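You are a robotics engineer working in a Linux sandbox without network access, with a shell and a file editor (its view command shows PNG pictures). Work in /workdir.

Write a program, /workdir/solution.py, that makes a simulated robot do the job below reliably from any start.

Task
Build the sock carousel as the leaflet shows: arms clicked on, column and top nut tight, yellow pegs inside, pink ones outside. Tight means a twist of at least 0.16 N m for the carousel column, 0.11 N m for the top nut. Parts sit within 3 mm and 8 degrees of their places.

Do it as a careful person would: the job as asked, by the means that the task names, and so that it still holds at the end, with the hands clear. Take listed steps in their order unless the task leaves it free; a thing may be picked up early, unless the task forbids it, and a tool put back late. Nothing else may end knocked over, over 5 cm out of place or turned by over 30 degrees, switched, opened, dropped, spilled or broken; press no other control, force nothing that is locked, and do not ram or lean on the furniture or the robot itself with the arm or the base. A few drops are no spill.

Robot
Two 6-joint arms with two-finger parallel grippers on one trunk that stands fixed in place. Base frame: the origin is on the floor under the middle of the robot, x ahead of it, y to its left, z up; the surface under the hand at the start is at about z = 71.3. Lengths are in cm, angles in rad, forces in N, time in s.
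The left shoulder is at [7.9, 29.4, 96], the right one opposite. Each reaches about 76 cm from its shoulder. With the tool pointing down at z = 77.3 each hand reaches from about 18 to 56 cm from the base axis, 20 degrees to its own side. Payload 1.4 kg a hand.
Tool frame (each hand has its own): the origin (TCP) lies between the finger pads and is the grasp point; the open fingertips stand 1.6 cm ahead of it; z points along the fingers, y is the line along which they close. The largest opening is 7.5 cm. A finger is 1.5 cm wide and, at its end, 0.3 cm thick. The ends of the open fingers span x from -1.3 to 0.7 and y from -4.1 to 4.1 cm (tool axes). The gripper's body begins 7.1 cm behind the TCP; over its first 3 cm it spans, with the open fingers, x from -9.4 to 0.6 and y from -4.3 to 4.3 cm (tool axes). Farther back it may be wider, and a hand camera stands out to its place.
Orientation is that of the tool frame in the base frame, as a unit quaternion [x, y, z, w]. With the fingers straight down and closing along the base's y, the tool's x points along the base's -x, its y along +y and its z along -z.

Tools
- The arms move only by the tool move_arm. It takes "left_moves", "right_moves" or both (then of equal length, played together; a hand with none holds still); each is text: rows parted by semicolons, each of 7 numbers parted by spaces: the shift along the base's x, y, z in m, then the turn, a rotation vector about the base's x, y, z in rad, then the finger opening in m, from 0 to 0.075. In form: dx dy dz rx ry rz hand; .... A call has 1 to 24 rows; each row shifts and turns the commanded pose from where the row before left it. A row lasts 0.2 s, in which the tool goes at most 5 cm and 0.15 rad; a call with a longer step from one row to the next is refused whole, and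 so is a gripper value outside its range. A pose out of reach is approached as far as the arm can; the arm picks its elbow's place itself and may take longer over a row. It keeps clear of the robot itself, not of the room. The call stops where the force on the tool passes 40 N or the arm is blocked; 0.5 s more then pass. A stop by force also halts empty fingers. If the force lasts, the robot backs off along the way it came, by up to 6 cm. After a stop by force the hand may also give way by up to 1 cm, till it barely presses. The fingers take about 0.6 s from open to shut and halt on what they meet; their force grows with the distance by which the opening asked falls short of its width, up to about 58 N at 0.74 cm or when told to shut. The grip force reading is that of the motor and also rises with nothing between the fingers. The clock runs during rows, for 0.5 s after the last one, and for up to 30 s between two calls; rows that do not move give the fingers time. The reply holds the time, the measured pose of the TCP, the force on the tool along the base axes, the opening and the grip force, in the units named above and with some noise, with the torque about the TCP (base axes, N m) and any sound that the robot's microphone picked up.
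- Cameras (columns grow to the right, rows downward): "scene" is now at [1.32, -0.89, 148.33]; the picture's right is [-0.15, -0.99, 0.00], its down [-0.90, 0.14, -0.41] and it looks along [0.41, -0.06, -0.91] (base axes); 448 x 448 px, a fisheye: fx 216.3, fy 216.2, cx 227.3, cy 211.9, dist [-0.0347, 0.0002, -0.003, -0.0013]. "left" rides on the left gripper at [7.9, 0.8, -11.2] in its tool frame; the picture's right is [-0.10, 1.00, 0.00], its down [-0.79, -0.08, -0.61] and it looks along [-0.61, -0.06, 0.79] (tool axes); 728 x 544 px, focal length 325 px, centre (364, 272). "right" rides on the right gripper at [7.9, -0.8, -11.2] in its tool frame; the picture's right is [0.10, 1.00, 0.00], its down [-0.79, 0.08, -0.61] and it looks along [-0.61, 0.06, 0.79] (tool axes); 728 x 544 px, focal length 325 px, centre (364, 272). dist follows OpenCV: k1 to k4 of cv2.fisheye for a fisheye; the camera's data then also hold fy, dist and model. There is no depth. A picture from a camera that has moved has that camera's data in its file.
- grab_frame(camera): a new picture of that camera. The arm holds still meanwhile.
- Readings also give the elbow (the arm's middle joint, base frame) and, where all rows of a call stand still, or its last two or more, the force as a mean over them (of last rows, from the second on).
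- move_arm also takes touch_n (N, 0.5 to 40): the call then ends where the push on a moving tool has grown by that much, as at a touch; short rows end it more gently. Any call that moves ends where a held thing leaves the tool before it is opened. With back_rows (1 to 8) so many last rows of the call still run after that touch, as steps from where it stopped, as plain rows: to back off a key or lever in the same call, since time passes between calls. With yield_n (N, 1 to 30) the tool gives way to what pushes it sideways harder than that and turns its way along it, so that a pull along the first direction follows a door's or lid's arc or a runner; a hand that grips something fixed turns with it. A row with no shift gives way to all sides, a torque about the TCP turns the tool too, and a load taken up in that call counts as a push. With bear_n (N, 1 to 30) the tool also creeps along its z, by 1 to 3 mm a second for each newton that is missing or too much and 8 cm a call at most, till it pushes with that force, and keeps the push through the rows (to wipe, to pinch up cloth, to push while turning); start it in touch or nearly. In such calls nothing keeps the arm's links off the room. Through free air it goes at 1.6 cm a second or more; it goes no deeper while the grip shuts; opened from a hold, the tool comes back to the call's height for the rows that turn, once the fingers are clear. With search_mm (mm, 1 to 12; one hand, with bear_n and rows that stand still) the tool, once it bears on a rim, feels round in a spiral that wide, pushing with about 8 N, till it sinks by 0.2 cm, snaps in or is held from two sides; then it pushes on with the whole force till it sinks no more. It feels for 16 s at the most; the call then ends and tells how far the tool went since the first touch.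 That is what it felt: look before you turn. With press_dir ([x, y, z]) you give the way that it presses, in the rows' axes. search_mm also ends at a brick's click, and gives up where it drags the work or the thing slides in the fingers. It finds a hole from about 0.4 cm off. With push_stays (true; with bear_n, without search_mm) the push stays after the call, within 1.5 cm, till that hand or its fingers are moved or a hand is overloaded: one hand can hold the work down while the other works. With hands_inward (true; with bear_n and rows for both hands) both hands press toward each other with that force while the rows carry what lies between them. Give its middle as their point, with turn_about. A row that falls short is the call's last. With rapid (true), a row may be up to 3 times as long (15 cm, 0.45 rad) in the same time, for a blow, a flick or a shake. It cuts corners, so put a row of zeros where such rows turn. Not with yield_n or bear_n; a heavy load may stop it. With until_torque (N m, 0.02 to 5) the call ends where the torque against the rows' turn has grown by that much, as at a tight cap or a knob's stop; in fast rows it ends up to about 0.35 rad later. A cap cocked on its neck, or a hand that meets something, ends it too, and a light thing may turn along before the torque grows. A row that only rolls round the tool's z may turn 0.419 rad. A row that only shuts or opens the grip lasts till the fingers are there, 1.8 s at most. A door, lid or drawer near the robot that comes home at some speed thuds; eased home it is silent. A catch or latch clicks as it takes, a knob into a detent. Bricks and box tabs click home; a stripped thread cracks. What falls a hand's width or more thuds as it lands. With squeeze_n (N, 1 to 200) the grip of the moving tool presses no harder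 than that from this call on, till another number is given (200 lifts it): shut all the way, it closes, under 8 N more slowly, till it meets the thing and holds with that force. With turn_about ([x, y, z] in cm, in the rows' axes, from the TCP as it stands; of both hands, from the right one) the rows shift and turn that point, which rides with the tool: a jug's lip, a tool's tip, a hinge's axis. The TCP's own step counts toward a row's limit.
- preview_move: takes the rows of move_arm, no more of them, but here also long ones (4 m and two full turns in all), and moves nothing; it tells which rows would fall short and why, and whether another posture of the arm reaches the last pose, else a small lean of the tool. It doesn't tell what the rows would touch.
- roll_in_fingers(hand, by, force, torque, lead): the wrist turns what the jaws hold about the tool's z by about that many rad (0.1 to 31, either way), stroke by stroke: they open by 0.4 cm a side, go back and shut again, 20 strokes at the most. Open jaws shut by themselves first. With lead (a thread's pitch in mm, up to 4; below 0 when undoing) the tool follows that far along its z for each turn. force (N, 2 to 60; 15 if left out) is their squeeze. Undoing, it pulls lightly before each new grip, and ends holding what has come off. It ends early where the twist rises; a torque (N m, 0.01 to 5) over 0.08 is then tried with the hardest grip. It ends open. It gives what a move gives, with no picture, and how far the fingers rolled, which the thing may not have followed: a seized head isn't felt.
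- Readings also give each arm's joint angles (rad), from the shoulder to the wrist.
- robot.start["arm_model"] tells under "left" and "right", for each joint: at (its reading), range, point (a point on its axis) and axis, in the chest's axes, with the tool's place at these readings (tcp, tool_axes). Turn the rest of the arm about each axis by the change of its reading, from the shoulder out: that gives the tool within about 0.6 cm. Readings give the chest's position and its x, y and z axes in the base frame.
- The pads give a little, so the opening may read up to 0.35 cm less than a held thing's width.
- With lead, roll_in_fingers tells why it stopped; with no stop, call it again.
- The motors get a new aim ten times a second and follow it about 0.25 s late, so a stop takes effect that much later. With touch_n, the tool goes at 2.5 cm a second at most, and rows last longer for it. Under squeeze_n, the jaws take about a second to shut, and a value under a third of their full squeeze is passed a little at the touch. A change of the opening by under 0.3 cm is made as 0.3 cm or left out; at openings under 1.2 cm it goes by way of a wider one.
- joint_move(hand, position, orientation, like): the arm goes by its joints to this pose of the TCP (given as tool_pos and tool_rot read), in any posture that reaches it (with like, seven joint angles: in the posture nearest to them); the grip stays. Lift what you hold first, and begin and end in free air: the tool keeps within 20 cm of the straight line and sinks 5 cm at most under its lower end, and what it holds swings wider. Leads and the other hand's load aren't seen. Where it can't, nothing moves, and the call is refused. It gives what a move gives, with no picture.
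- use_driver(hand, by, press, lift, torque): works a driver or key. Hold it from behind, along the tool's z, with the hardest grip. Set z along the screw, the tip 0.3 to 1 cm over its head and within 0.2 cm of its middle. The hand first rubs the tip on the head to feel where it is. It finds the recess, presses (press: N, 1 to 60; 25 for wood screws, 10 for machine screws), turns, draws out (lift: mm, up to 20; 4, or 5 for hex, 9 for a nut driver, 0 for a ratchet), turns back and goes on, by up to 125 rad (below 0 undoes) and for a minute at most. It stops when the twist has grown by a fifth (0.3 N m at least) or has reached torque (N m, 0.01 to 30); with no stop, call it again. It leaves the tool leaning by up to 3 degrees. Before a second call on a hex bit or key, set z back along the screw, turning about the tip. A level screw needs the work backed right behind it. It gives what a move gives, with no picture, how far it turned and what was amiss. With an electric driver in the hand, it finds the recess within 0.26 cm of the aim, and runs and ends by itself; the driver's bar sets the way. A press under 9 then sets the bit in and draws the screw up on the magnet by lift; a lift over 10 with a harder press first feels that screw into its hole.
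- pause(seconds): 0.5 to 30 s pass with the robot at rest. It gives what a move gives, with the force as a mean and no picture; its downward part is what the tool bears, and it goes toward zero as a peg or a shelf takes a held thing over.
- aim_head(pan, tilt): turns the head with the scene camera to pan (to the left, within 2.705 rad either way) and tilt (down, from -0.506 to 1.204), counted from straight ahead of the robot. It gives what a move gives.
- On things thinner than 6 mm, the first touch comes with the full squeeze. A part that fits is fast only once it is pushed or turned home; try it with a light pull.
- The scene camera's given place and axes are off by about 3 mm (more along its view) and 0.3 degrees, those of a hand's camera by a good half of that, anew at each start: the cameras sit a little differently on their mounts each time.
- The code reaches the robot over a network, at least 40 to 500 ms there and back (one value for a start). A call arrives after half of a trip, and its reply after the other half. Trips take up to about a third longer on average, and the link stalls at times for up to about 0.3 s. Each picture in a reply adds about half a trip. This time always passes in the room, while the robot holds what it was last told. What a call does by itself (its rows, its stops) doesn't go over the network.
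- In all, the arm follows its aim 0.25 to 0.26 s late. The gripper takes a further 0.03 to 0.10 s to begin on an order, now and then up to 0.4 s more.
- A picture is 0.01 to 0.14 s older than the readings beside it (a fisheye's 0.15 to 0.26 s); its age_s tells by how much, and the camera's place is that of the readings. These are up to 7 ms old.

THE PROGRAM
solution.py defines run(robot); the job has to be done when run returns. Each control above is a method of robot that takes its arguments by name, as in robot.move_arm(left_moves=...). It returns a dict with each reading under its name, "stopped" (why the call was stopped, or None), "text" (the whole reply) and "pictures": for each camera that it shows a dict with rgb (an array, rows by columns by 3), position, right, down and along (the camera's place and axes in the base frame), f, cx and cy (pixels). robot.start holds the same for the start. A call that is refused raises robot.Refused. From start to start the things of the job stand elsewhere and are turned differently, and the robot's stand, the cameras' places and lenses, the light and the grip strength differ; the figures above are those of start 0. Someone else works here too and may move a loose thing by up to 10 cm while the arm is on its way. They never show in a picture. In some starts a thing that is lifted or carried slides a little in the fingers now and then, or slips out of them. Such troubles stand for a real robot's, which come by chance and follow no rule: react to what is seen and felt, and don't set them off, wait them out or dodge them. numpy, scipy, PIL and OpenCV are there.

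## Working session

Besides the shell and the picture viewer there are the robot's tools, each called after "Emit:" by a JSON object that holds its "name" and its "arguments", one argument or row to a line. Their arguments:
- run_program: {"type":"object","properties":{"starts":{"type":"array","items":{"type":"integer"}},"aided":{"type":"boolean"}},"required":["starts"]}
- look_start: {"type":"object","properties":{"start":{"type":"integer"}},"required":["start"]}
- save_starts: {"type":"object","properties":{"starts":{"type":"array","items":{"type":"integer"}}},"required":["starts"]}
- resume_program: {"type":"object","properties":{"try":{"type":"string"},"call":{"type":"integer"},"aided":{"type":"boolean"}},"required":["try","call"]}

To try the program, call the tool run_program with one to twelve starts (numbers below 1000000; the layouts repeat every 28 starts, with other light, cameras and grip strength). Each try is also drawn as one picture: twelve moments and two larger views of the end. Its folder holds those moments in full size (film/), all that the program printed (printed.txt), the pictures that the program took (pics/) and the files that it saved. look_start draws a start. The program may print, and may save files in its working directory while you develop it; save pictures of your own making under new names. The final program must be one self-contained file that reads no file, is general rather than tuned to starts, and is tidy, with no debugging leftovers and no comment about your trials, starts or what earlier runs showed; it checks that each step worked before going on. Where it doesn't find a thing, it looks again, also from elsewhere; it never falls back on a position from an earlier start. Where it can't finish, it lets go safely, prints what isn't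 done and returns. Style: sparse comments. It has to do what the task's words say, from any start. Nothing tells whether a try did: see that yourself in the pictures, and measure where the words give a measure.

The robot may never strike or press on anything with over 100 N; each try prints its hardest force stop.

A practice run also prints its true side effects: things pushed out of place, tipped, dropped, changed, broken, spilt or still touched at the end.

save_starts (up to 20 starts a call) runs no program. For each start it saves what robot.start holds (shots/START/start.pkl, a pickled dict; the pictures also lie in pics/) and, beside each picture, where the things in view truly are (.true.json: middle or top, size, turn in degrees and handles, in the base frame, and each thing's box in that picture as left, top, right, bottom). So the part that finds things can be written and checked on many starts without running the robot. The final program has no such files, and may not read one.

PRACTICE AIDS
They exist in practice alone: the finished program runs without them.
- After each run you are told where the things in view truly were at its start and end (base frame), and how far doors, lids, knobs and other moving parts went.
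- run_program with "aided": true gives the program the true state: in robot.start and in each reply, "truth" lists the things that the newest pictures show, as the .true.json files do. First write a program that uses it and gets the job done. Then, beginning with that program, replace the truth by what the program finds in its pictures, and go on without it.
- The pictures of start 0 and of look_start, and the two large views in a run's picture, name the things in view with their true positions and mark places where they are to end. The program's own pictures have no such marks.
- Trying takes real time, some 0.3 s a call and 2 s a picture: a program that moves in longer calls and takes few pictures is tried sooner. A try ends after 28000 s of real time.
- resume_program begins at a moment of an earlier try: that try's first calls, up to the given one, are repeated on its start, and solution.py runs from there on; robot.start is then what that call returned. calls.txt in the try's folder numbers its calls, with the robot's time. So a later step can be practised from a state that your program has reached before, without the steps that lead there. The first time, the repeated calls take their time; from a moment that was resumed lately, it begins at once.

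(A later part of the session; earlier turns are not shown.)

View /workdir/dev/a.png

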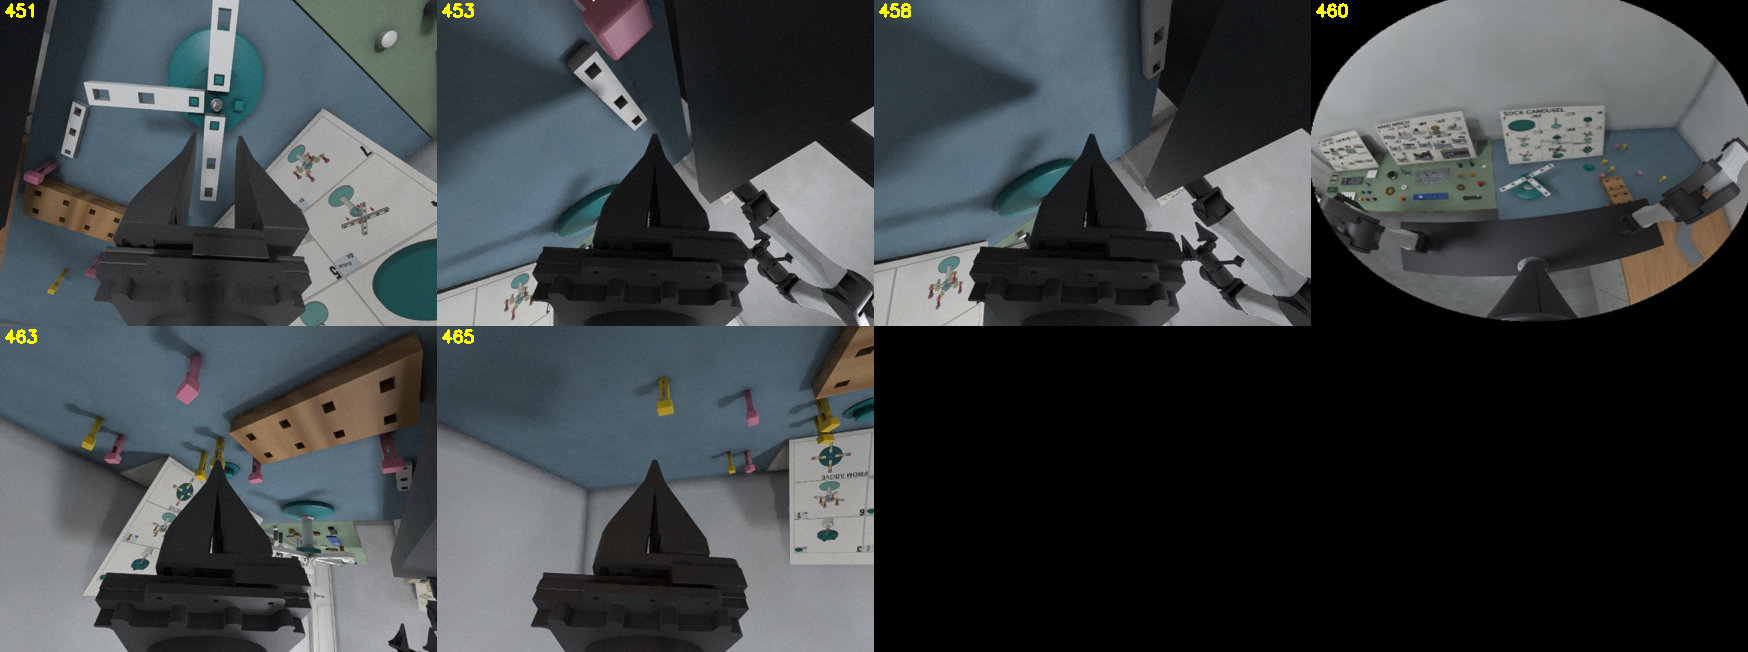

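View /workdir/dev/b.png

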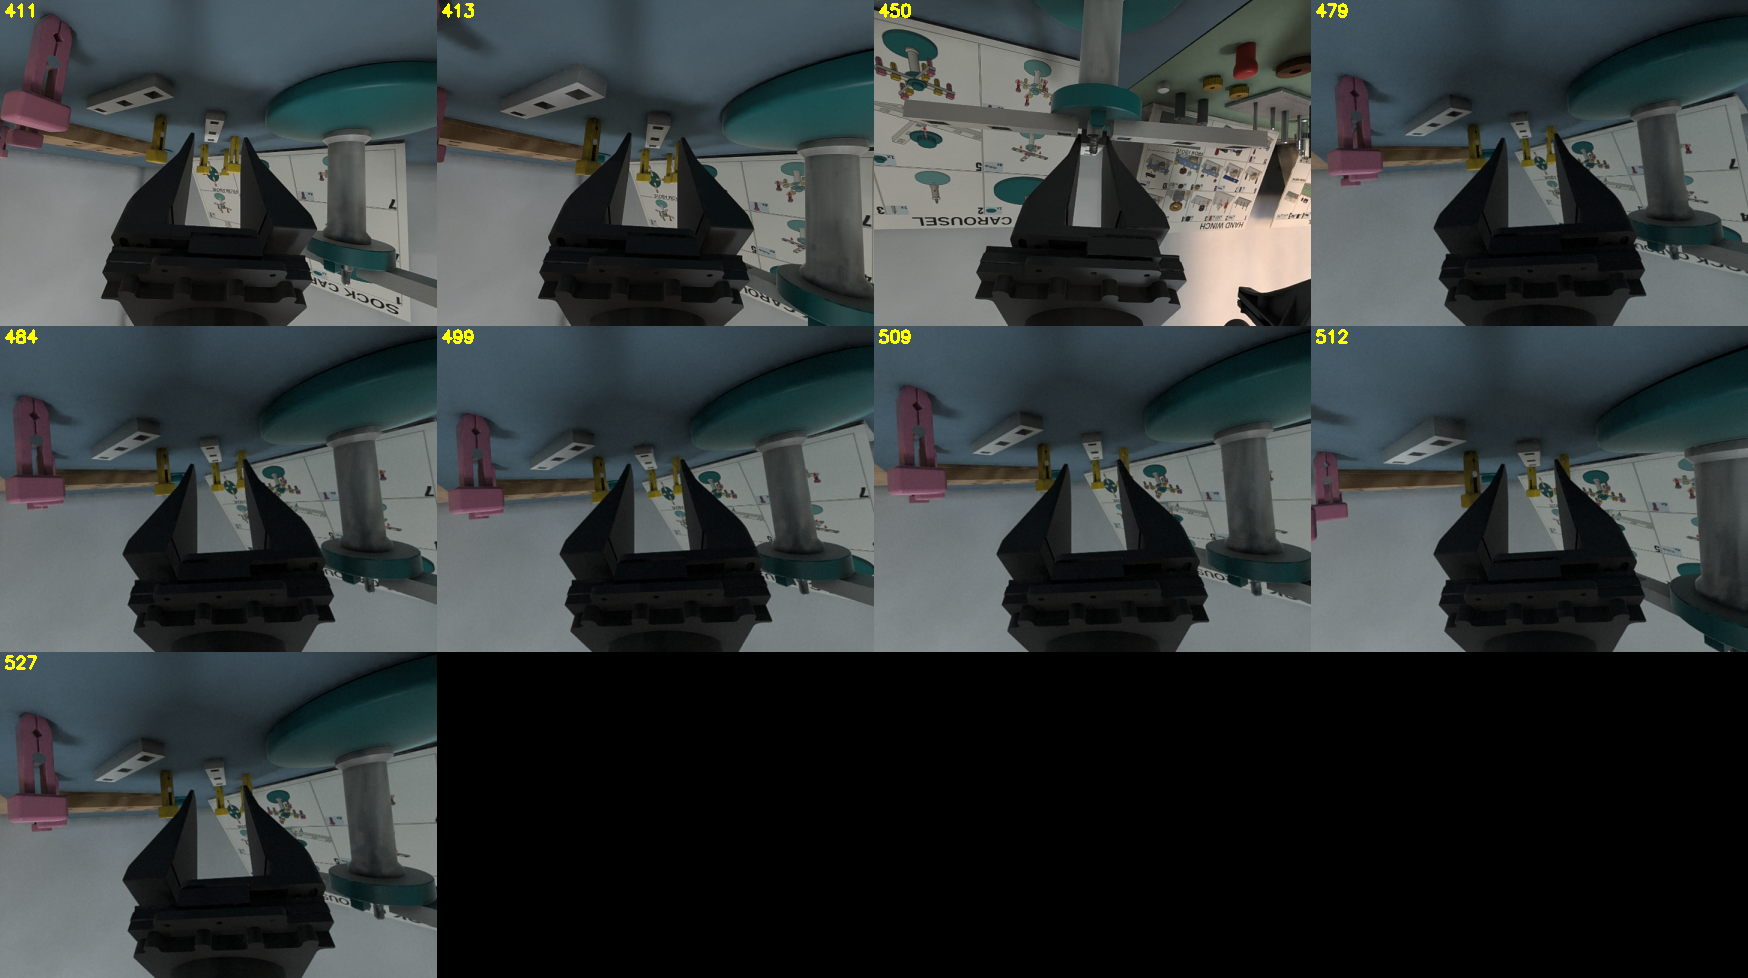

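```bash
cd /workdir && ls dev && wc -l dev/src/*.py && diff -r dev/src dev/src095 | head -80
```

```text
a.png
an1.py
armdb.py
b.png
ba0.py
ba1.pkl
ba1.py
base.py
brief.py
build.py
calfit.py
calls.py
cmp.py
coarse.pkl
colstat.py
devrun.py
dips.py
dips2.py
ed.py
endpegs.py
events.py
explore1.py
explore2.py
explore3.py
explore4.py
explore5.py
explore6.py
film.py
final.py
final071.py
final085.py
final095.py
final_main.py
fit0.py
fliptest.py
footseq.py
fresh
go
helddb.py
heldstat.py
insp.pkl
inspdb.py
inspsum.py
insptest.py
inspview.py
jl.py
joints.py
kin.py
lay.py
lay0.png
lay1.png
lib.py
lint.py
looks47_1.pkl
looks47_2.pkl
looks47_3.pkl
looks47_3_699.pkl
looks47_3_739.pkl
looks47_3_894.pkl
looks47_5.pkl
lying.py
maperr.py
models0.py
mounts.py
moved.py
moves.py
multi
near.py
notes.py
nutdb.py
ortho.py
ov.py
ov0.py
ovs.py
p
pegdb.py
pegswap.py
pics.py
play.pkl
plot.py
pnp.py
pnp6.pkl
pnp7.1.pkl
pnp7.10.pkl
pnp7.17.pkl
py
rect.py
relyaw.py
replay.py
resurvey.py
rotdb.py
sheet.py
shots.py
sim.py
simall
slant.py
src
src047
src051
src055
src057
src059
src060
src061
src063
src066
src067
src070
src071
src081
src084
src093
src095
src098
st.py
sum.py
survey.py
survey0.png
survey1.png
survey2.png
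t_a.py
t_bias.py
t_col.py
t_foot.py
t_held.py
t_held2.py
t_lie.py
t_map.py
t_nut.py
t_play.py
t_play2.py
t_room.py
t_rot.py
t_rot2.py
t_yaw.py
tight.py
tr
truth.pkl
truthdb.py
txt.py
wrap.py
x1.py
x10.py
x2.py
x3.py
x4.py
x5.py
x6.py
x7.py
x8.py
x9.py
x_drop.py
x_proud.py
xlib.py
zoom.py
   107 dev/src/a_geom.py
   188 dev/src/b_shapes.py
   489 dev/src/c_vision.py
   323 dev/src/d_arm.py
   283 dev/src/e_space.py
   240 dev/src/f_hand.py
   407 dev/src/g_job.py
  1020 dev/src/h_build.py
  3057 total
diff -r dev/src/c_vision.py dev/src095/c_vision.py
323c323
< def match_holes(picture, frame, tries=3):
---
> def match_holes(picture, frame):
341,343c341
<     found = max(options, key=lambda option: option[0])[1]
<     settled = tries == 1 or length((found - frame)[:3, 3]) < 1.8
<     return found if settled else match_holes(picture, found, tries - 1)
---
>     return max(options, key=lambda option: option[0])[1]
diff -r dev/src/h_build.py dev/src095/h_build.py
341,342c341
<         enough = np.clip(1.05 - inside, 0.45, 0.68 if kind is COLUMN else 0.8)
<         if part not in self.map.parts or sighting.fit.met < enough:
---
>         if part not in self.map.parts or sighting.fit.met < 0.45 or sighting.fit.met + max(inside, 0.25) < 1.05:
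```

```bash
cd /workdir && cat dev/src/h_build.py
```

```text
# ---------------------------------------------------------------- the carousel

HUB_SEAT, NUT_SEAT = FOOT_TOP + COLLAR_TOP, FOOT_TOP + SPINDLE_TOP
ARM_SLOTS = about(Z, yaws(4, 2 * PI)) @ pose([PIN_RADIUS - PIN_HOLE, 0, HUB_TOP])
ARM_ROOT = box_points((PIN_HOLE - 0.6, -0.7, 0), (PIN_HOLE + 0.75, 0.7, 0), 0.25)
SAG, ELBOW_ROOM = 0.065, TRUNK[0] + 11.6


@dataclass
class Fitting:
    """slots: where the parts of a kind belong, on the foot or on the hub. lip: the part's point that leads in.
    entry: its way from the first touch to the seat. weights: how much each miss counts. rest: where it is let go."""
    slots: np.ndarray
    lip: tuple
    entry: float
    weights: np.ndarray
    rest: float = 0.0

    @property
    def hover(self):
        return self.entry - self.rest + 1.8


def tolerating(*slack, on_pin=False):
    """A pin that is pushed sideways turns with the hub, so such a miss also counts as a turn."""
    weights = np.diag(1 / np.array(slack))
    weights[5, 1] = -on_pin * weights[5, 5] / PIN_RADIUS
    return weights


ROUND = tolerating(0.08, 0.08, 0.3, 0.04, 0.04, 1)
SQUARE = tolerating(0.07, 0.15, 0.15, 0.05, 0.05, 0.025, on_pin=True)
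FITTINGS = {COLUMN: Fitting(pose([FOOT_TOP * Z]), (0, 0, 0), STUD_TOP - FOOT_TOP, ROUND, 0.4),
            HUB: Fitting(pose([HUB_SEAT * Z]), (0, 0, 0), COLUMN_TOP - COLLAR_TOP, ROUND),
            ARM: Fitting(ARM_SLOTS, (PIN_HOLE, 0, 0), PIN_TOP - HUB_TOP,
                         tolerating(0.055, 0.07, 0.3, 0.04, 0.04, 0.045, on_pin=True)),
            NUT: Fitting(pose([NUT_SEAT * Z]), (0, 0, 0), COLUMN_TOP - SPINDLE_TOP, ROUND, 0.6),
            **{kind: Fitting(ARM_SLOTS @ pose([PEG_HOLES[colour], 0, ARM_TOP - PEG_NECK]), (0, 0, 0), PEG_NECK,
                             tolerating(0.15, 0.04, 0.3, 0.05, 0.06, 0.06)) for colour, kind in PEGS.items()}}
ON_HUB = (ARM, *PEGS.values())


def best_fit(fits):
    return max(fits, key=lambda result: result.met)


def find_arm(picture, guess, hole, slide):
    """Fits an arm of the carousel that may lie a good way beside guess, and up to slide along it."""
    def best(frames, count):
        return sorted(frames, key=lambda frame: -agreement(picture, ARM.shape, frame, 3))[:count]
    trials = best([guess @ pose([hole, 0.16 * across, 0], 0.04 * turn * Z) @ pose(-hole * X)
                   for across, turn in product(range(-5, 6), range(-3, 4))], 3)
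    trials = [best(trial @ pose(np.outer(np.arange(-slide, slide + 0.01, 1 / 6), X)), 1)[0] for trial in trials]
    prior = stiffness([0.15] * 3 + [0.025] * 3)
    return best_fit(fit([picture], ARM.shape, trial, prior, reaches=(4, 3, 2, 2)) for trial in trials + [guess])


class Carousel:
    """What has been built. filled lists kinds with their slots' numbers. The hub spins and rocks on its spindle, and
    each arm keeps the skew with which it has clicked on. The newest part stands proud until it is screwed down."""

    def __init__(self, place):
        self.frame, self.filled, self.unchecked, self.missed = pose([*place[:2], TABLE]), [], [], set()
        self.spun, self.drift, self.skews, self.lost = np.eye(4), np.eye(4), np.zeros(4), False
        self.update()

    def update(self, proud=0.0):
        self.stem, self.rotor = Shape().add(FOOT.shape, UPRIGHT), Shape().add(DISC, UPRIGHT).add(PINS, UPRIGHT)
        self.proud = proud
        for kind, index in self.filled:
            if kind in (COLUMN, ARM, NUT):
                seat = shifted(self.seat(kind, index), proud * (kind is self.filled[-1][0]) * Z)
                (self.rotor if kind is ARM else self.stem).add(kind.shape, seat)

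    def add(self, kind, index):
        self.filled.append((kind, index))
        self.unchecked.append((kind, index))
        self.update(FITTINGS[kind].rest)

    def remove(self, kind, index):
        self.filled.remove((kind, index))
        self.missed.add(kind)
        self.skews[index] *= kind is not ARM
        self.update()

    def count(self, kind):
        return (kind is FOOT) + sum(other is kind for other, _ in self.filled)

    def free(self, kind):
        return [index for index in range(kind.count) if (kind, index) not in self.filled]

    @property
    def hub(self):
        return self.frame @ pose(HUB_SEAT * Z) @ self.spun

    def seat(self, kind, index):
        pin = ARM_SLOTS[index] @ pose(PIN_HOLE * X)
        return pin @ about(Z, self.skews[index] * (kind in ON_HUB)) @ inverse(pin) @ FITTINGS[kind].slots[index]

    def slot(self, kind, index):
        return (self.hub if kind in ON_HUB else self.frame) @ self.seat(kind, index)

    def pegs(self):
        return [(kind.shape, self.slot(kind, index)) for kind, index in self.filled if kind in PEGS.values()]

    def pieces(self):
        return [(FOOT.shape, self.frame)] + [(kind.shape, self.slot(kind, index)) for kind, index in self.filled]

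    def turned(self, angle):
        return self.frame @ about(Z, angle) @ inverse(self.frame)

    def bodies(self, spin=0.0):
        spinning = [(self.rotor, self.hub)] * self.count(HUB) + self.pegs()
        return [(self.stem, self.frame)] + [(shape, self.turned(spin) @ frame) for shape, frame in spinning]

    def rockings(self):
        """The hub as it was, level, and sagging to its heavy side."""
        level = about(Z, heading(self.spun[:3, 0]))
        heavy = sum((ARM_SLOTS[index, :3, 0] for kind, index in self.filled if kind is ARM), np.zeros(3))
        sagging = level @ pose(1.6 * SAG * Z, SAG * np.cross(Z, unit(heavy)))
        return [self.spun, level] + [sagging] * bool(length(heavy) > 0.5) if self.count(ARM) else [level]

    def fit_stem(self, picture, shape, frame):
        prior = stiffness([0.4, 0.4, 0.12, 0.006, 0.006, 0.01])
        others = [(other, frame @ inverse(self.frame) @ place) for other, place in self.bodies()[1:]]
        return fit([picture.covered(others, 0.15)], shape, frame, prior, reaches=(8, 6, 4, 3, 2, 2))

    def fit_rotor(self, picture, foot, turn, slack):
        seat, scene = foot @ pose(HUB_SEAT * Z), picture.covered([(self.stem, foot)], -0.02)
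        turns = np.arange(-int(turn / 0.025), int(turn / 0.025) + 1) * 0.025
        trials = [(agreement(scene, self.rotor, seat @ about(Z, angle) @ rocking, 3) - 0.05 * min(abs(angle), 0.5),
                   seat @ about(Z, angle) @ rocking)
                  for rocking in self.rockings()[:3 if turn else 1] for angle in turns]
        scene = scene.covered([(shape, seat @ self.spun @ inverse(self.hub) @ frame) for shape, frame in self.pegs()]
                              * (turn < 0.3), 0.1)
        prior = stiffness([slack, slack, 0.1, *[0.03 if self.count(ARM) else 0.003] * 2, 0.04 if turn else 0.012])

        def fit_from(frame):
            centre = shifted(frame, (seat - frame)[:3, 3])
            return fit([scene], self.rotor, frame, prior, centre, (8, 6) * (slack > 0.1) + (4, 3, 2, 2))
        best = best_fit(fit_from(frame) for _, frame in sorted(trials, key=lambda trial: -trial[0])[:4])
        # a quarter turn off, most edges still match, so the colour round each pin tells which ones bear arms
        roots = carry(best.frame @ ARM_SLOTS, ARM_ROOT).reshape(-1, 3)
        white, teal = (picture.masks[colour][picture.index(roots)] & scene.shows(roots) for colour in ('white', 'teal'))
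        borne, arms = (1.0 * white - teal).reshape(4, -1).mean(1), [(ARM, index) in self.filled for index in range(4)]
        quarters = best.frame @ about(Z, yaws(4, 2 * PI))
        scores = [np.roll(arms, k) @ borne + 0.8 * (k == 0) - 0.05 * abs(gap(quarters[k], self.hub)[5])
                  for k in range(4)]
        return fit_from(quarters[np.argmax(scores)]) if np.argmax(scores) else best

    def locate(self, picture, turn=0.0):
        """Finds the foot, and the hub, which may have spun by turn; gives the foot's pose as this picture has it."""
        stem, least = self.fit_stem(picture, self.stem, self.frame), 0.5
        # from low down, a bare foot also half matches what stands behind it
        good = least if self.filled else 0.8
        if stem.met < good and stem.count > 40:
            shapes, least = [self.stem] + [FOOT.shape] * (not self.count(HUB)), 0.35
            guesses = [self.frame @ self.drift, snap(picture, FOOT, self.frame, 3),
                       *hunt(picture.covered(self.bodies()[1:], 0.5), self.stem, self.frame, 1.5)]
            stem = best_fit([stem] + [self.fit_stem(picture, *pair) for pair in product(shapes, guesses)])
        found = stem.met >= least and stem.count > 15
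        foot = stem.frame if found else self.frame
        LAST[:] = stem, None
        if self.count(HUB):
            feet = [foot] if found else [foot, *shifted(foot, ring(0.8, 0, 6))]
            rotor = best_fit(self.fit_rotor(picture, each, turn, 0.1 if found else 0.5) for each in feet)
            whole = self.count(ARM) == ARM.count
            if found and self.count(ARM) and rotor.met < (0.5 if whole else 0.65):
                other = self.fit_rotor(picture, foot, PI / 4 if whole else PI, 0.1)
                rotor = other if other.met > max(rotor.met + 0.15, 0.55) else rotor
            LAST[1] = rotor
            if not found and rotor.met > 0.6:
                foot, found = shifted(foot, (rotor.frame - self.hub)[:3, 3]), True
            if found:
                self.spun = inverse(foot @ pose(HUB_SEAT * Z)) @ rotor.frame
        if not found and stem.count > 40:
            self.lost = True
            raise Trouble('the carousel is not where it was')
        if self.filled or stem.met >= good:
            self.frame = pose([*foot[:2, 3], TABLE])
        self.drift = inverse(self.frame) @ foot
        return foot

    def seen_slot(self, picture, foot, kind, index):
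        """A slot's pose in a picture that has the foot there. A peg's is taken from its own arm."""
        drift = foot @ inverse(self.frame)
        if kind not in PEGS.values():
            return drift @ self.slot(kind, index)
        scene = picture.covered([(self.stem, foot)] + [(shape, drift @ frame) for shape, frame in self.pegs()], 0.1)
        arm = find_arm(scene, drift @ self.slot(ARM, index), PEG_HOLES[kind.colour], 1.0 * (index in self.free(kind)))
        trace('   arm', arm.met, arm.count, gap(arm.frame, drift @ self.slot(ARM, index)))
        LAST[2:] = [arm]
        if arm.met < 0.4:
            raise Trouble('the arm for the %s is not to be made out' % kind.name)
        return arm.frame @ inverse(self.seat(ARM, index)) @ self.seat(kind, index)

    def sight(self, picture, kind, index, turn=0.0):
        return self.seen_slot(picture, self.locate(picture, turn), kind, index)

    def inspect(self, picture, foot, kind, index):
        """How far above its seat a fitted part stands: inf if it is missing, nan if this picture cannot tell."""
        try:
            seat, lip = self.seen_slot(picture, foot, kind, index), FITTINGS[kind].lip
        except Trouble:
            return np.nan
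        others = [(entry[0].shape, foot @ inverse(self.frame) @ self.slot(*entry))
                  for entry in self.filled if entry != (kind, index)]
        scene = picture.covered([(FOOT.shape, foot)] + others, -0.02).tinted(kind.colour)
        body = 0.8 * cloud(kind.shape, 0.4) + 0.2 * kind.shape.middle

        def shares(frame):
            points = carry(frame, body)
            shown = scene.shows(points)
            return shown.mean(), picture.masks[kind.colour][picture.index(points[shown])].sum() / (shown.sum() + 1)
        trials = shifted(seat, np.outer(np.arange(0, FITTINGS[kind].entry, 0.15), Z))
        start = max(trials, key=lambda frame: agreement(scene, kind.shape, frame, 3) + shares(frame)[1])
        result = fit([scene], kind.shape, start, stiffness([0.06, 0.06, 0.2, 0.02, 0.02, 0.02]), reaches=(4, 3, 2, 2))
        shown, colour = shares(result.frame)
        height = point(result.frame - seat, lip)[2]
        trace('inspect', kind.name, index, height, 'met', result.met, result.count, 'colour', colour, shown)
        if shown < 0.2 or result.count < 20:
            return np.nan
        return height if result.met > 0.4 and colour > 0.3 else np.inf if colour < 0.3 else np.nan


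LAST = []


# ---------------------------------------------------------------- building

def regard_load(hand, picture):
    """Finds how the part sits in the fingers; it can slide and swivel between the pads."""
    load, pads = hand.load, hand.here @ pose(0.7 * Z)
    shape, scene, last = load.kind.shape, picture.tinted(load.kind.colour), hand.here @ load.seat

    def fit_from(start, centre):
        arm = lever(pads[:3, 3] - centre[:3, 3])
        prior = arm.T @ stiffness([0.2, 0.06, 0.15, 0.02, 0.06, 0.02], pads[:3, :3]) @ arm
        return fit([scene], shape, start, prior, centre, (7, 5, 4, 3, 2, 2))

    def merit(option):
        depths = [picture.depth(point(frame, shape.middle)) for frame in (option.frame, last)]
        return agreement(scene, shape, option.frame, 3) - 0.1 * np.ptp(depths)
    result = fit_from(last, hand.here @ load.taken)
    good, gain = (0.88, 0.05) if load.kind is ARM else (0.7, 0.1)
    if result.met < good:
        slips = [pads @ pose([0.3 * x, 0, 0.3 * z], 0.1 * turn * Y) @ inverse(pads) @ last
                 for x, z, turn in product(range(-3, 4), repeat=3)]
        slips.sort(key=lambda frame: -agreement(scene, shape, frame, 4))
        other = max((fit_from(slip, slip) for slip in slips[:5]), key=merit)
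        trace('   slip', result.met, other.met, merit(result), merit(other), gap(inverse(hand.here) @ other.frame, load.seat))
        if merit(other) > merit(result) + gain:
            result, load.taken = other, inverse(hand.here) @ other.frame
    load.seat = inverse(hand.here) @ result.frame
    trace('   held', result.met, result.count, load.seat[:3, 3])
    return result.met


def skew_of(arm, slot):
    """How far an arm on its pin is turned from straight out, by where the hub's middle lies and by the hub's turn.
    The latter counts only as far as it agrees, since the fingers may hide the pins."""
    skew = point(inverse(arm) @ slot, (PIN_HOLE - PIN_RADIUS) * X)[1] / PIN_RADIUS
    return skew + np.clip(gap(arm, slot)[5] - skew, -0.04, 0.04) / 2


class Hunch:
    """Guesses at how far a slot truly lies from where it is seen. A picture tells least along its line of sight."""
    GRID = np.array(list(product(np.linspace(-3, 3, 25), *[np.linspace(-3, 3, 7)] * 2)))

    def __init__(self, sight, weights):
        self.errors = self.GRID @ [0.2 * sight, 0.045 * X, 0.045 * Y] - 0.05 * sight
        self.odds, self.weights, self.heights = (1 + self.GRID ** 2 / 6).prod(1) ** -3.5, weights, []

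    def chance(self, misses):
        return np.exp(-length(misses @ self.weights) ** 2 / 2)

    def best(self):
        fitness = 0.05 + np.exp(-(np.mean(self.heights or [0], 0) / 0.08) ** 2 / 2)
        shares = self.chance(self.errors[:, None] - self.errors) * self.odds * fitness
        return np.average(self.errors, 0, shares[shares.sum(1).argmax()])
< truncated lines 283-739 >
...ame = shifted(self.carousel.frame, way)
        hand.stay(2, opening)
        trace('left', gap(hand.here, start), hand.force, tr(hand.robot, 'column', 'foot'))

    def stroke(self, hand, tool, opening, kind):
        """Half a turn with a light grip; tells whether the part ran freely. At full stretch the pads swivel on it."""
        def turning(rolls):
            swivels = pose(0.8 * Z) @ about(Y, -0.015 * np.arange(12)) @ pose(-0.8 * Z)
            joints = hand.joints_for(tool @ about(Z, rolls)[:, None] @ swivels)
            return joints[np.arange(len(rolls)), np.minimum(hand.leeway(joints * [1, 1, 1, 1, 1, 0]), 0.1).argmax(1)]
        hand.slide(tool @ about(Z, -SWEEP))
        if (hand.here - tool)[2, 3] < -0.2:
            hand.settle(tool @ about(Z, -SWEEP), 0.2, 1)
        hand.stay(1, 0, squeeze_n=22)
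        if abs(hand.width - GRIPS[kind].widths[0]) > 0.6:
            hand.stay(1, opening)
            self.carousel.unchecked = [(kind, 0)]
            raise Trouble('there is nothing to turn')
        rolls = np.linspace(-SWEEP, SWEEP, 15)[1:]
        free = hand.follow(turning(rolls), 2, rapid=True, until_torque=0.11) and hand.torque[2] < 0.2
        trace('stroke', free, hand.joints[5], hand.torque, hand.force, hand.width, (hand.here - tool)[:3, 3], (hand.reply['stopped'] or '')[:70],
              tr(hand.robot, kind.name.split()[-1])[-1:])
        hand.stay(1, opening)
        if free:
            hand.follow(turning(rolls[::-1] - 0.25), rapid=True)
        return free

    @staticmethod
    def tighten(hand, tool, opening, twist):
        """Winds the wrist up slowly with a firm grip, holding the part down; tells whether it bore the twist."""
        start = tool @ about(Z, -SWEEP)
        hand.slide(start)
        hand.settle(start, 0.2, 2)
        hand.stay(1, 0, squeeze_n=200)
        start, tight = hand.here, False
        for roll in np.arange(0, 0.5, 0.015):
            hand.follow(hand.joints_for(start @ about(Z, [roll, roll])), 8)
            trace('tighten', roll, hand.joints[5], hand.torque, hand.force, tr(hand.robot, 'column', 'nut', 'foot'), hand.heard)
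            tight = hand.torque[2] > twist
            if tight or roll > 0.15 and hand.torque[2] < 0.17:
                break
        hand.follow(np.tile(hand.joints, (2, 1)) - 0.01 * np.eye(6)[5])
        hand.stay(2, opening)
        return tight

    def add(self, kind):
        if not self.search(kind, 1, 12):
            # one that seemed to have come off may be in its place after all
            if kind in self.carousel.missed:
                for index in self.carousel.free(kind):
                    self.carousel.add(kind, index)
            raise Trouble('the %s is not to be seen' % kind.name)
        move = (not self.carousel.count(ARM) and self.rescue()) or self.choose(kind)
        for again in (True, True, False):
            if move.spin:
                trace('spin', move.spin)
                self.turn_hub(move.spin)
                move = self.choose(kind, again)
        self.carry_out(move)

    def carry_out(self, move):
        trace('move', move.part.kind.name, move.cost, move.hand.name, move.grip.leans, move.grip.costs, move.grip.widths, move.index, move.part.middle)
        if not move.grip.widths[0]:
            return self.drag(move)
        self.pick(move)
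        if self.follow_foot():
            raise Trouble('the carousel has been moved')
        if move.index is None:
            self.set_down(move.hand, move.hand.load.move.target)
        else:
            self.mount(move)

    def put_back(self, hand):
        """Sets the load down where that is easiest, be it where it came from."""
        load, heights, options = hand.load, self.heights(), []
        stages = list(self.stages(load.kind, load.move.source, heights))
        for frame in [load.move.source] * (not load.move.part.perched) + list(self.random.permutation(stages)[:80]):
            cost, target = self.access(hand, variants(load.kind, frame), load.move.grip, heights, False)
            if np.isfinite(cost[0]) and heights.clearance(carry(frame, cloud(load.kind.shape, 0.8)) + 0.2 * Z) >= 0.3:
                options.append((2 * cost[0] + 0.2 * self.remoteness(frame[:3, 3]) - 2 * frame[2, 2], target[0]))
        if not options:
            raise Trouble('no room to put the %s down' % load.kind.name)
        self.set_down(hand, min(options, key=lambda option: option[0])[1])

    def recover(self):
        """Empties the hands, lifts them clear and takes stock."""
        if self.carousel:
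            self.follow_foot()
        for hand in self.hands:
            kind, low = hand.load and hand.load.kind, self.heights().clearance(carry(hand.here, hand.points())) < 2
            if kind and not hand.holds():
                self.tumbled |= kind is ARM
                hand.stay(2, max(hand.width, hand.load.width) + 1.2)
                hand.load = None
            if low:
                hand.lift(4, 0.8)
            if hand.load:
                self.put_back(hand)
            elif kind or low:
                self.scan(hand)
            if kind:
                self.search(kind, self.loose(kind), 5)
        if self.carousel and self.carousel.lost:
            self.park(self.hands)
            self.carousel.frame = snap(self.overview(), FOOT, self.carousel.frame, 13)
            self.carousel.lost = False

    def attempt(self, step, *arguments):
        """Tries a step until it goes through."""
        for count in range(14):
            self.doubt = min(count, 6)
            try:
                if count:
                    self.recover()
                return step(*arguments)
            except (Trouble, ValueError, self.robot.Refused) as trouble:
                print('Trying again:', trouble)
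                trace('TROUBLE', trouble, traceback.format_exc() if isinstance(trouble, ValueError) else '')
        raise Trouble('too many setbacks')

    def look_round(self):
        self.take_in(self.overview(), 0.3)
        for hand in self.hands:
            self.survey(hand, 8)
        for kind in KINDS[:-1]:
            self.search(kind, kind.count, 4)
        if not self.map.sure(FOOT):
            raise Trouble('the foot is not to be seen')
        foot = self.map.sure(FOOT)[0]
        self.map.parts.remove(foot)
        self.carousel = Carousel(foot.middle)

    def next_step(self):
        """Does the next thing that the leaflet asks for; tells whether all is built and checked."""
        if not self.carousel:
            return self.look_round()
        if self.carousel.unchecked:
            return self.check()
        for kind in FITTINGS:
            if self.loose(kind):
                return self.add(kind)
            if kind in THREADS and kind not in self.tight:
                return self.screw(kind)
        self.carousel.unchecked = [entry for entry in self.carousel.filled if entry[0] in (NUT, *PEGS.values())]
        self.check()
        return len(self.tight) == len(THREADS)

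    def build(self):
        for _ in range(70):
            if self.attempt(self.next_step):
                return self.park(self.hands)
            checkpoint(self)
        raise Trouble('it takes too many steps')

    def give_up(self):
        """Puts down what is held, draws the hands back and tells what is left to do."""
        for step in (self.recover, lambda: self.park(self.hands)):
            with suppress(Trouble, ValueError, self.robot.Refused):
                step()
        left = ['%s (%d)' % (kind.name, self.loose(kind)) for kind in FITTINGS if self.loose(kind)]
        left += ['tightening the ' + kind.name for kind in THREADS if kind not in self.tight]
        return ', '.join(left) or 'the last check'

    def endings(self, kind, free, grips, may_spin):
        """For each hand and grip, the best way to hold a part at one of the free slots, be it with the hub spun."""
        carousel, fitting, best = self.carousel, FITTINGS[kind], {}
        spun, rise = carousel.spun, max(4, fitting.hover + 0.4)
        for angle in wrap(yaws(12, 2 * PI)) if may_spin and kind in ON_HUB and carousel.count(ARM) else [0.0]:
            carousel.spun = about(Z, angle + heading(spun[:3, 0]))
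            heights, fee = self.heights(), (SPIN + 0.2 * abs(angle)) * bool(angle)
            goals = np.array([variants(kind, shifted(carousel.slot(kind, index), fitting.rest * Z)) for index in free])
            for hand in self.hands:
                costs, targets = self.access(hand, goals.reshape(-1, 4, 4), grips, heights, False, rise)
                costs += grips.costs + fee + self.doubt * self.random.random(len(costs))
                for k in np.flatnonzero(np.isfinite(costs)):
                    index = free[length(goals[:, 0, :3, 3] - targets[k][:3, 3]).argmin()]
                    if (hand, k) not in best or costs[k] < best[hand, k].cost:
                        best[hand, k] = Move(costs[k], None, hand, grips[[k]], None, targets[k], index, angle)
        carousel.spun = spun
        return list(best.values())

    def topplings(self, part):
        """For each hand and grip, the best way to hold an arm on the table so that it falls over."""
        heights, ends = self.heights(part), []
        flat = lying_at(ARM, UPRIGHT, heading(part.frame[:3, 0]), part.middle)
        poses, grips = (TIPPED, EDGE_GRIPS) if ARM.on_edge(part.frame) else (LEANING, END_GRIPS)
        frames = (np.array([flat, *self.stages(ARM, flat, heights)])[:, None] @ poses).reshape(-1, 4, 4)
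        for hand, height in product(self.hands, (0, 1.2)):
            costs, targets = self.access(hand, shifted(frames, height * Z), grips, heights, False)
            ends += [Move(costs[k] + 6 * height, None, hand, grips[[k]], None, targets[k])
                     for k in np.flatnonzero(np.isfinite(costs))]
        return ends

    def choose(self, kind, may_spin=True):
        """The next move toward fitting a part of this kind: straight, else by a new grip, else by clearing room."""
        parts = self.map.sure(kind)[:self.loose(kind)]
        if kind is ARM and self.upturned is not None:
            parts = [min(parts, key=lambda part: length(part.middle - self.upturned))]
            ends = self.topplings(parts[0])
        elif all(kind.on_edge(part.frame) for part in parts):
            parts, ends = parts[:1], self.topplings(parts[0])
        else:
            ends = self.endings(kind, self.carousel.free(kind), GRIPS[kind], may_spin)
        if not ends:
            raise Trouble('no hand can put the %s in its place' % kind.name)
        parts = {part: self.heights(part) for part in parts}
        options = (move for part in parts for move in self.direct(part, ends, parts[part]))
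        moves = list(islice((move for move in sorted(options, key=lambda option: option.cost)
                             if any(self.direct(move.part, [move], self.heights(move.part, spin=move.spin)))), 1))
        if cheapest(moves) > DETOUR + 2.5 + self.doubt:
            for part, heights in parts.items():
                def onward(frame):
                    moved = replace(part, frame=frame)
                    costs = [cheapest(self.direct(moved, ends, heights)), FAR + self.remoteness(moved.middle)]
                    if kind in PEGS.values() and not moved.upright:
                        costs += [12 + self.pick_costs(hand, moved, RAISING, heights)[0].min() for hand in self.hands]
                    return min(costs)
                moves += self.detours(part, onward)
                if cheapest(moves) > 9:
                    moves += self.shifts(part, onward)
        for part in parts:
            if cheapest(moves) >= FAR:
                moves += self.clearings(part) + (self.uncoverings(part) if may_spin else [])
        if not moves:
            for part in parts:
                part.looks = 0
            raise Trouble('no hand can take hold of the %s' % kind.name)
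        return min(moves, key=lambda move: move.cost)

    def uncoverings(self, part):
        """Turns of the hub that let a hand get at a part under its arms."""
        def effort(spin):
            return self.grip_cost(part, self.heights(part, spin=spin))
        if length(part.middle - self.carousel.frame[:3, 3]) > 24 or effort(0) < FAR:
            return []
        spins = wrap(yaws(24, 2 * PI))
        efforts = np.array([effort(spin) for spin in spins])
        costs = SPIN + 0.5 * np.abs(spins) + efforts + 0.1 * (np.roll(efforts, 1) + np.roll(efforts, -1))
        return [Move(cost, part, None, None, None, None, spin=spin) for cost, spin in zip(costs, spins) if cost < FAR]

    def rescue(self):
        """A move for a part that the finished carousel would shut in, if there is one."""
        for part in self.map.parts:
            if part.kind in (NUT, *ON_HUB) and length(part.middle - self.carousel.frame[:3, 3]) < 24:
                outlook = self.outlook(part)
                moves = self.detours(part, outlook) if outlook(part.frame) > 4 else []
                if cheapest(moves) < FAR:
                    return min(moves, key=lambda move: move.cost)
        return None

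    def turn_hub(self, angle):
        """Leads an arm round between the open fingers, by as much of angle as a hand can."""
        carousel, heights, options = self.carousel, self.heights(), []
        surroundings = Heights(self.ground)
        turns = carousel.turned(np.linspace(0, angle, 13))
        for hand, (kind, index) in product(self.hands, carousel.filled):
            if kind is ARM:
                frame = carousel.slot(ARM, index)
                costs = self.access(hand, frame[None], STRADDLES, heights, False)[0] + STRADDLES.costs
                for cost, grip in zip(costs, STRADDLES.frames):
                    joints = hand.joints_for(shifted(turns[:, None] @ frame @ grip, np.outer([0, 4], Z)))
                    steps = np.cumprod(surroundings.arm_clearance(hand, joints, hand_points(3.5)).min(1) >= 1).sum()
                    options.append((cost - 0.5 * steps, steps, hand, index, grip))
        cost, steps, hand, index, grip = min(options, key=lambda option: option[0])
        if not np.isfinite(cost) or steps < 3:
            raise Trouble('no hand can turn the hub')
        self.travel(hand, hand.joints_for(shifted(carousel.slot(ARM, index) @ grip, 4 * Z)), 3.5)
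        tool = self.aim_at(hand, ARM, index, 0.2) @ grip
        hand.settle(shifted(tool, 2.5 * Z), 0.3, 2)
        hand.slide(tool)
        angle *= (steps - 1) / 12
        joints = hand.joints_for(carousel.turned(np.linspace(0, angle, int(abs(angle) / 0.1) + 2)) @ tool)
        hand.follow(joints[np.cumprod(hand.leeway(joints) > -0.02) > 0])
        carousel.spun = about(Z, angle) @ carousel.spun
        hand.lift(4)
        self.aim_at(hand, ARM, index, 0.4)

    def aim_at(self, hand, kind, index, turn):
        picture = hand.look()
        slot = self.carousel.sight(picture, kind, index, turn)
        debug(hand, picture)
        return slot
```

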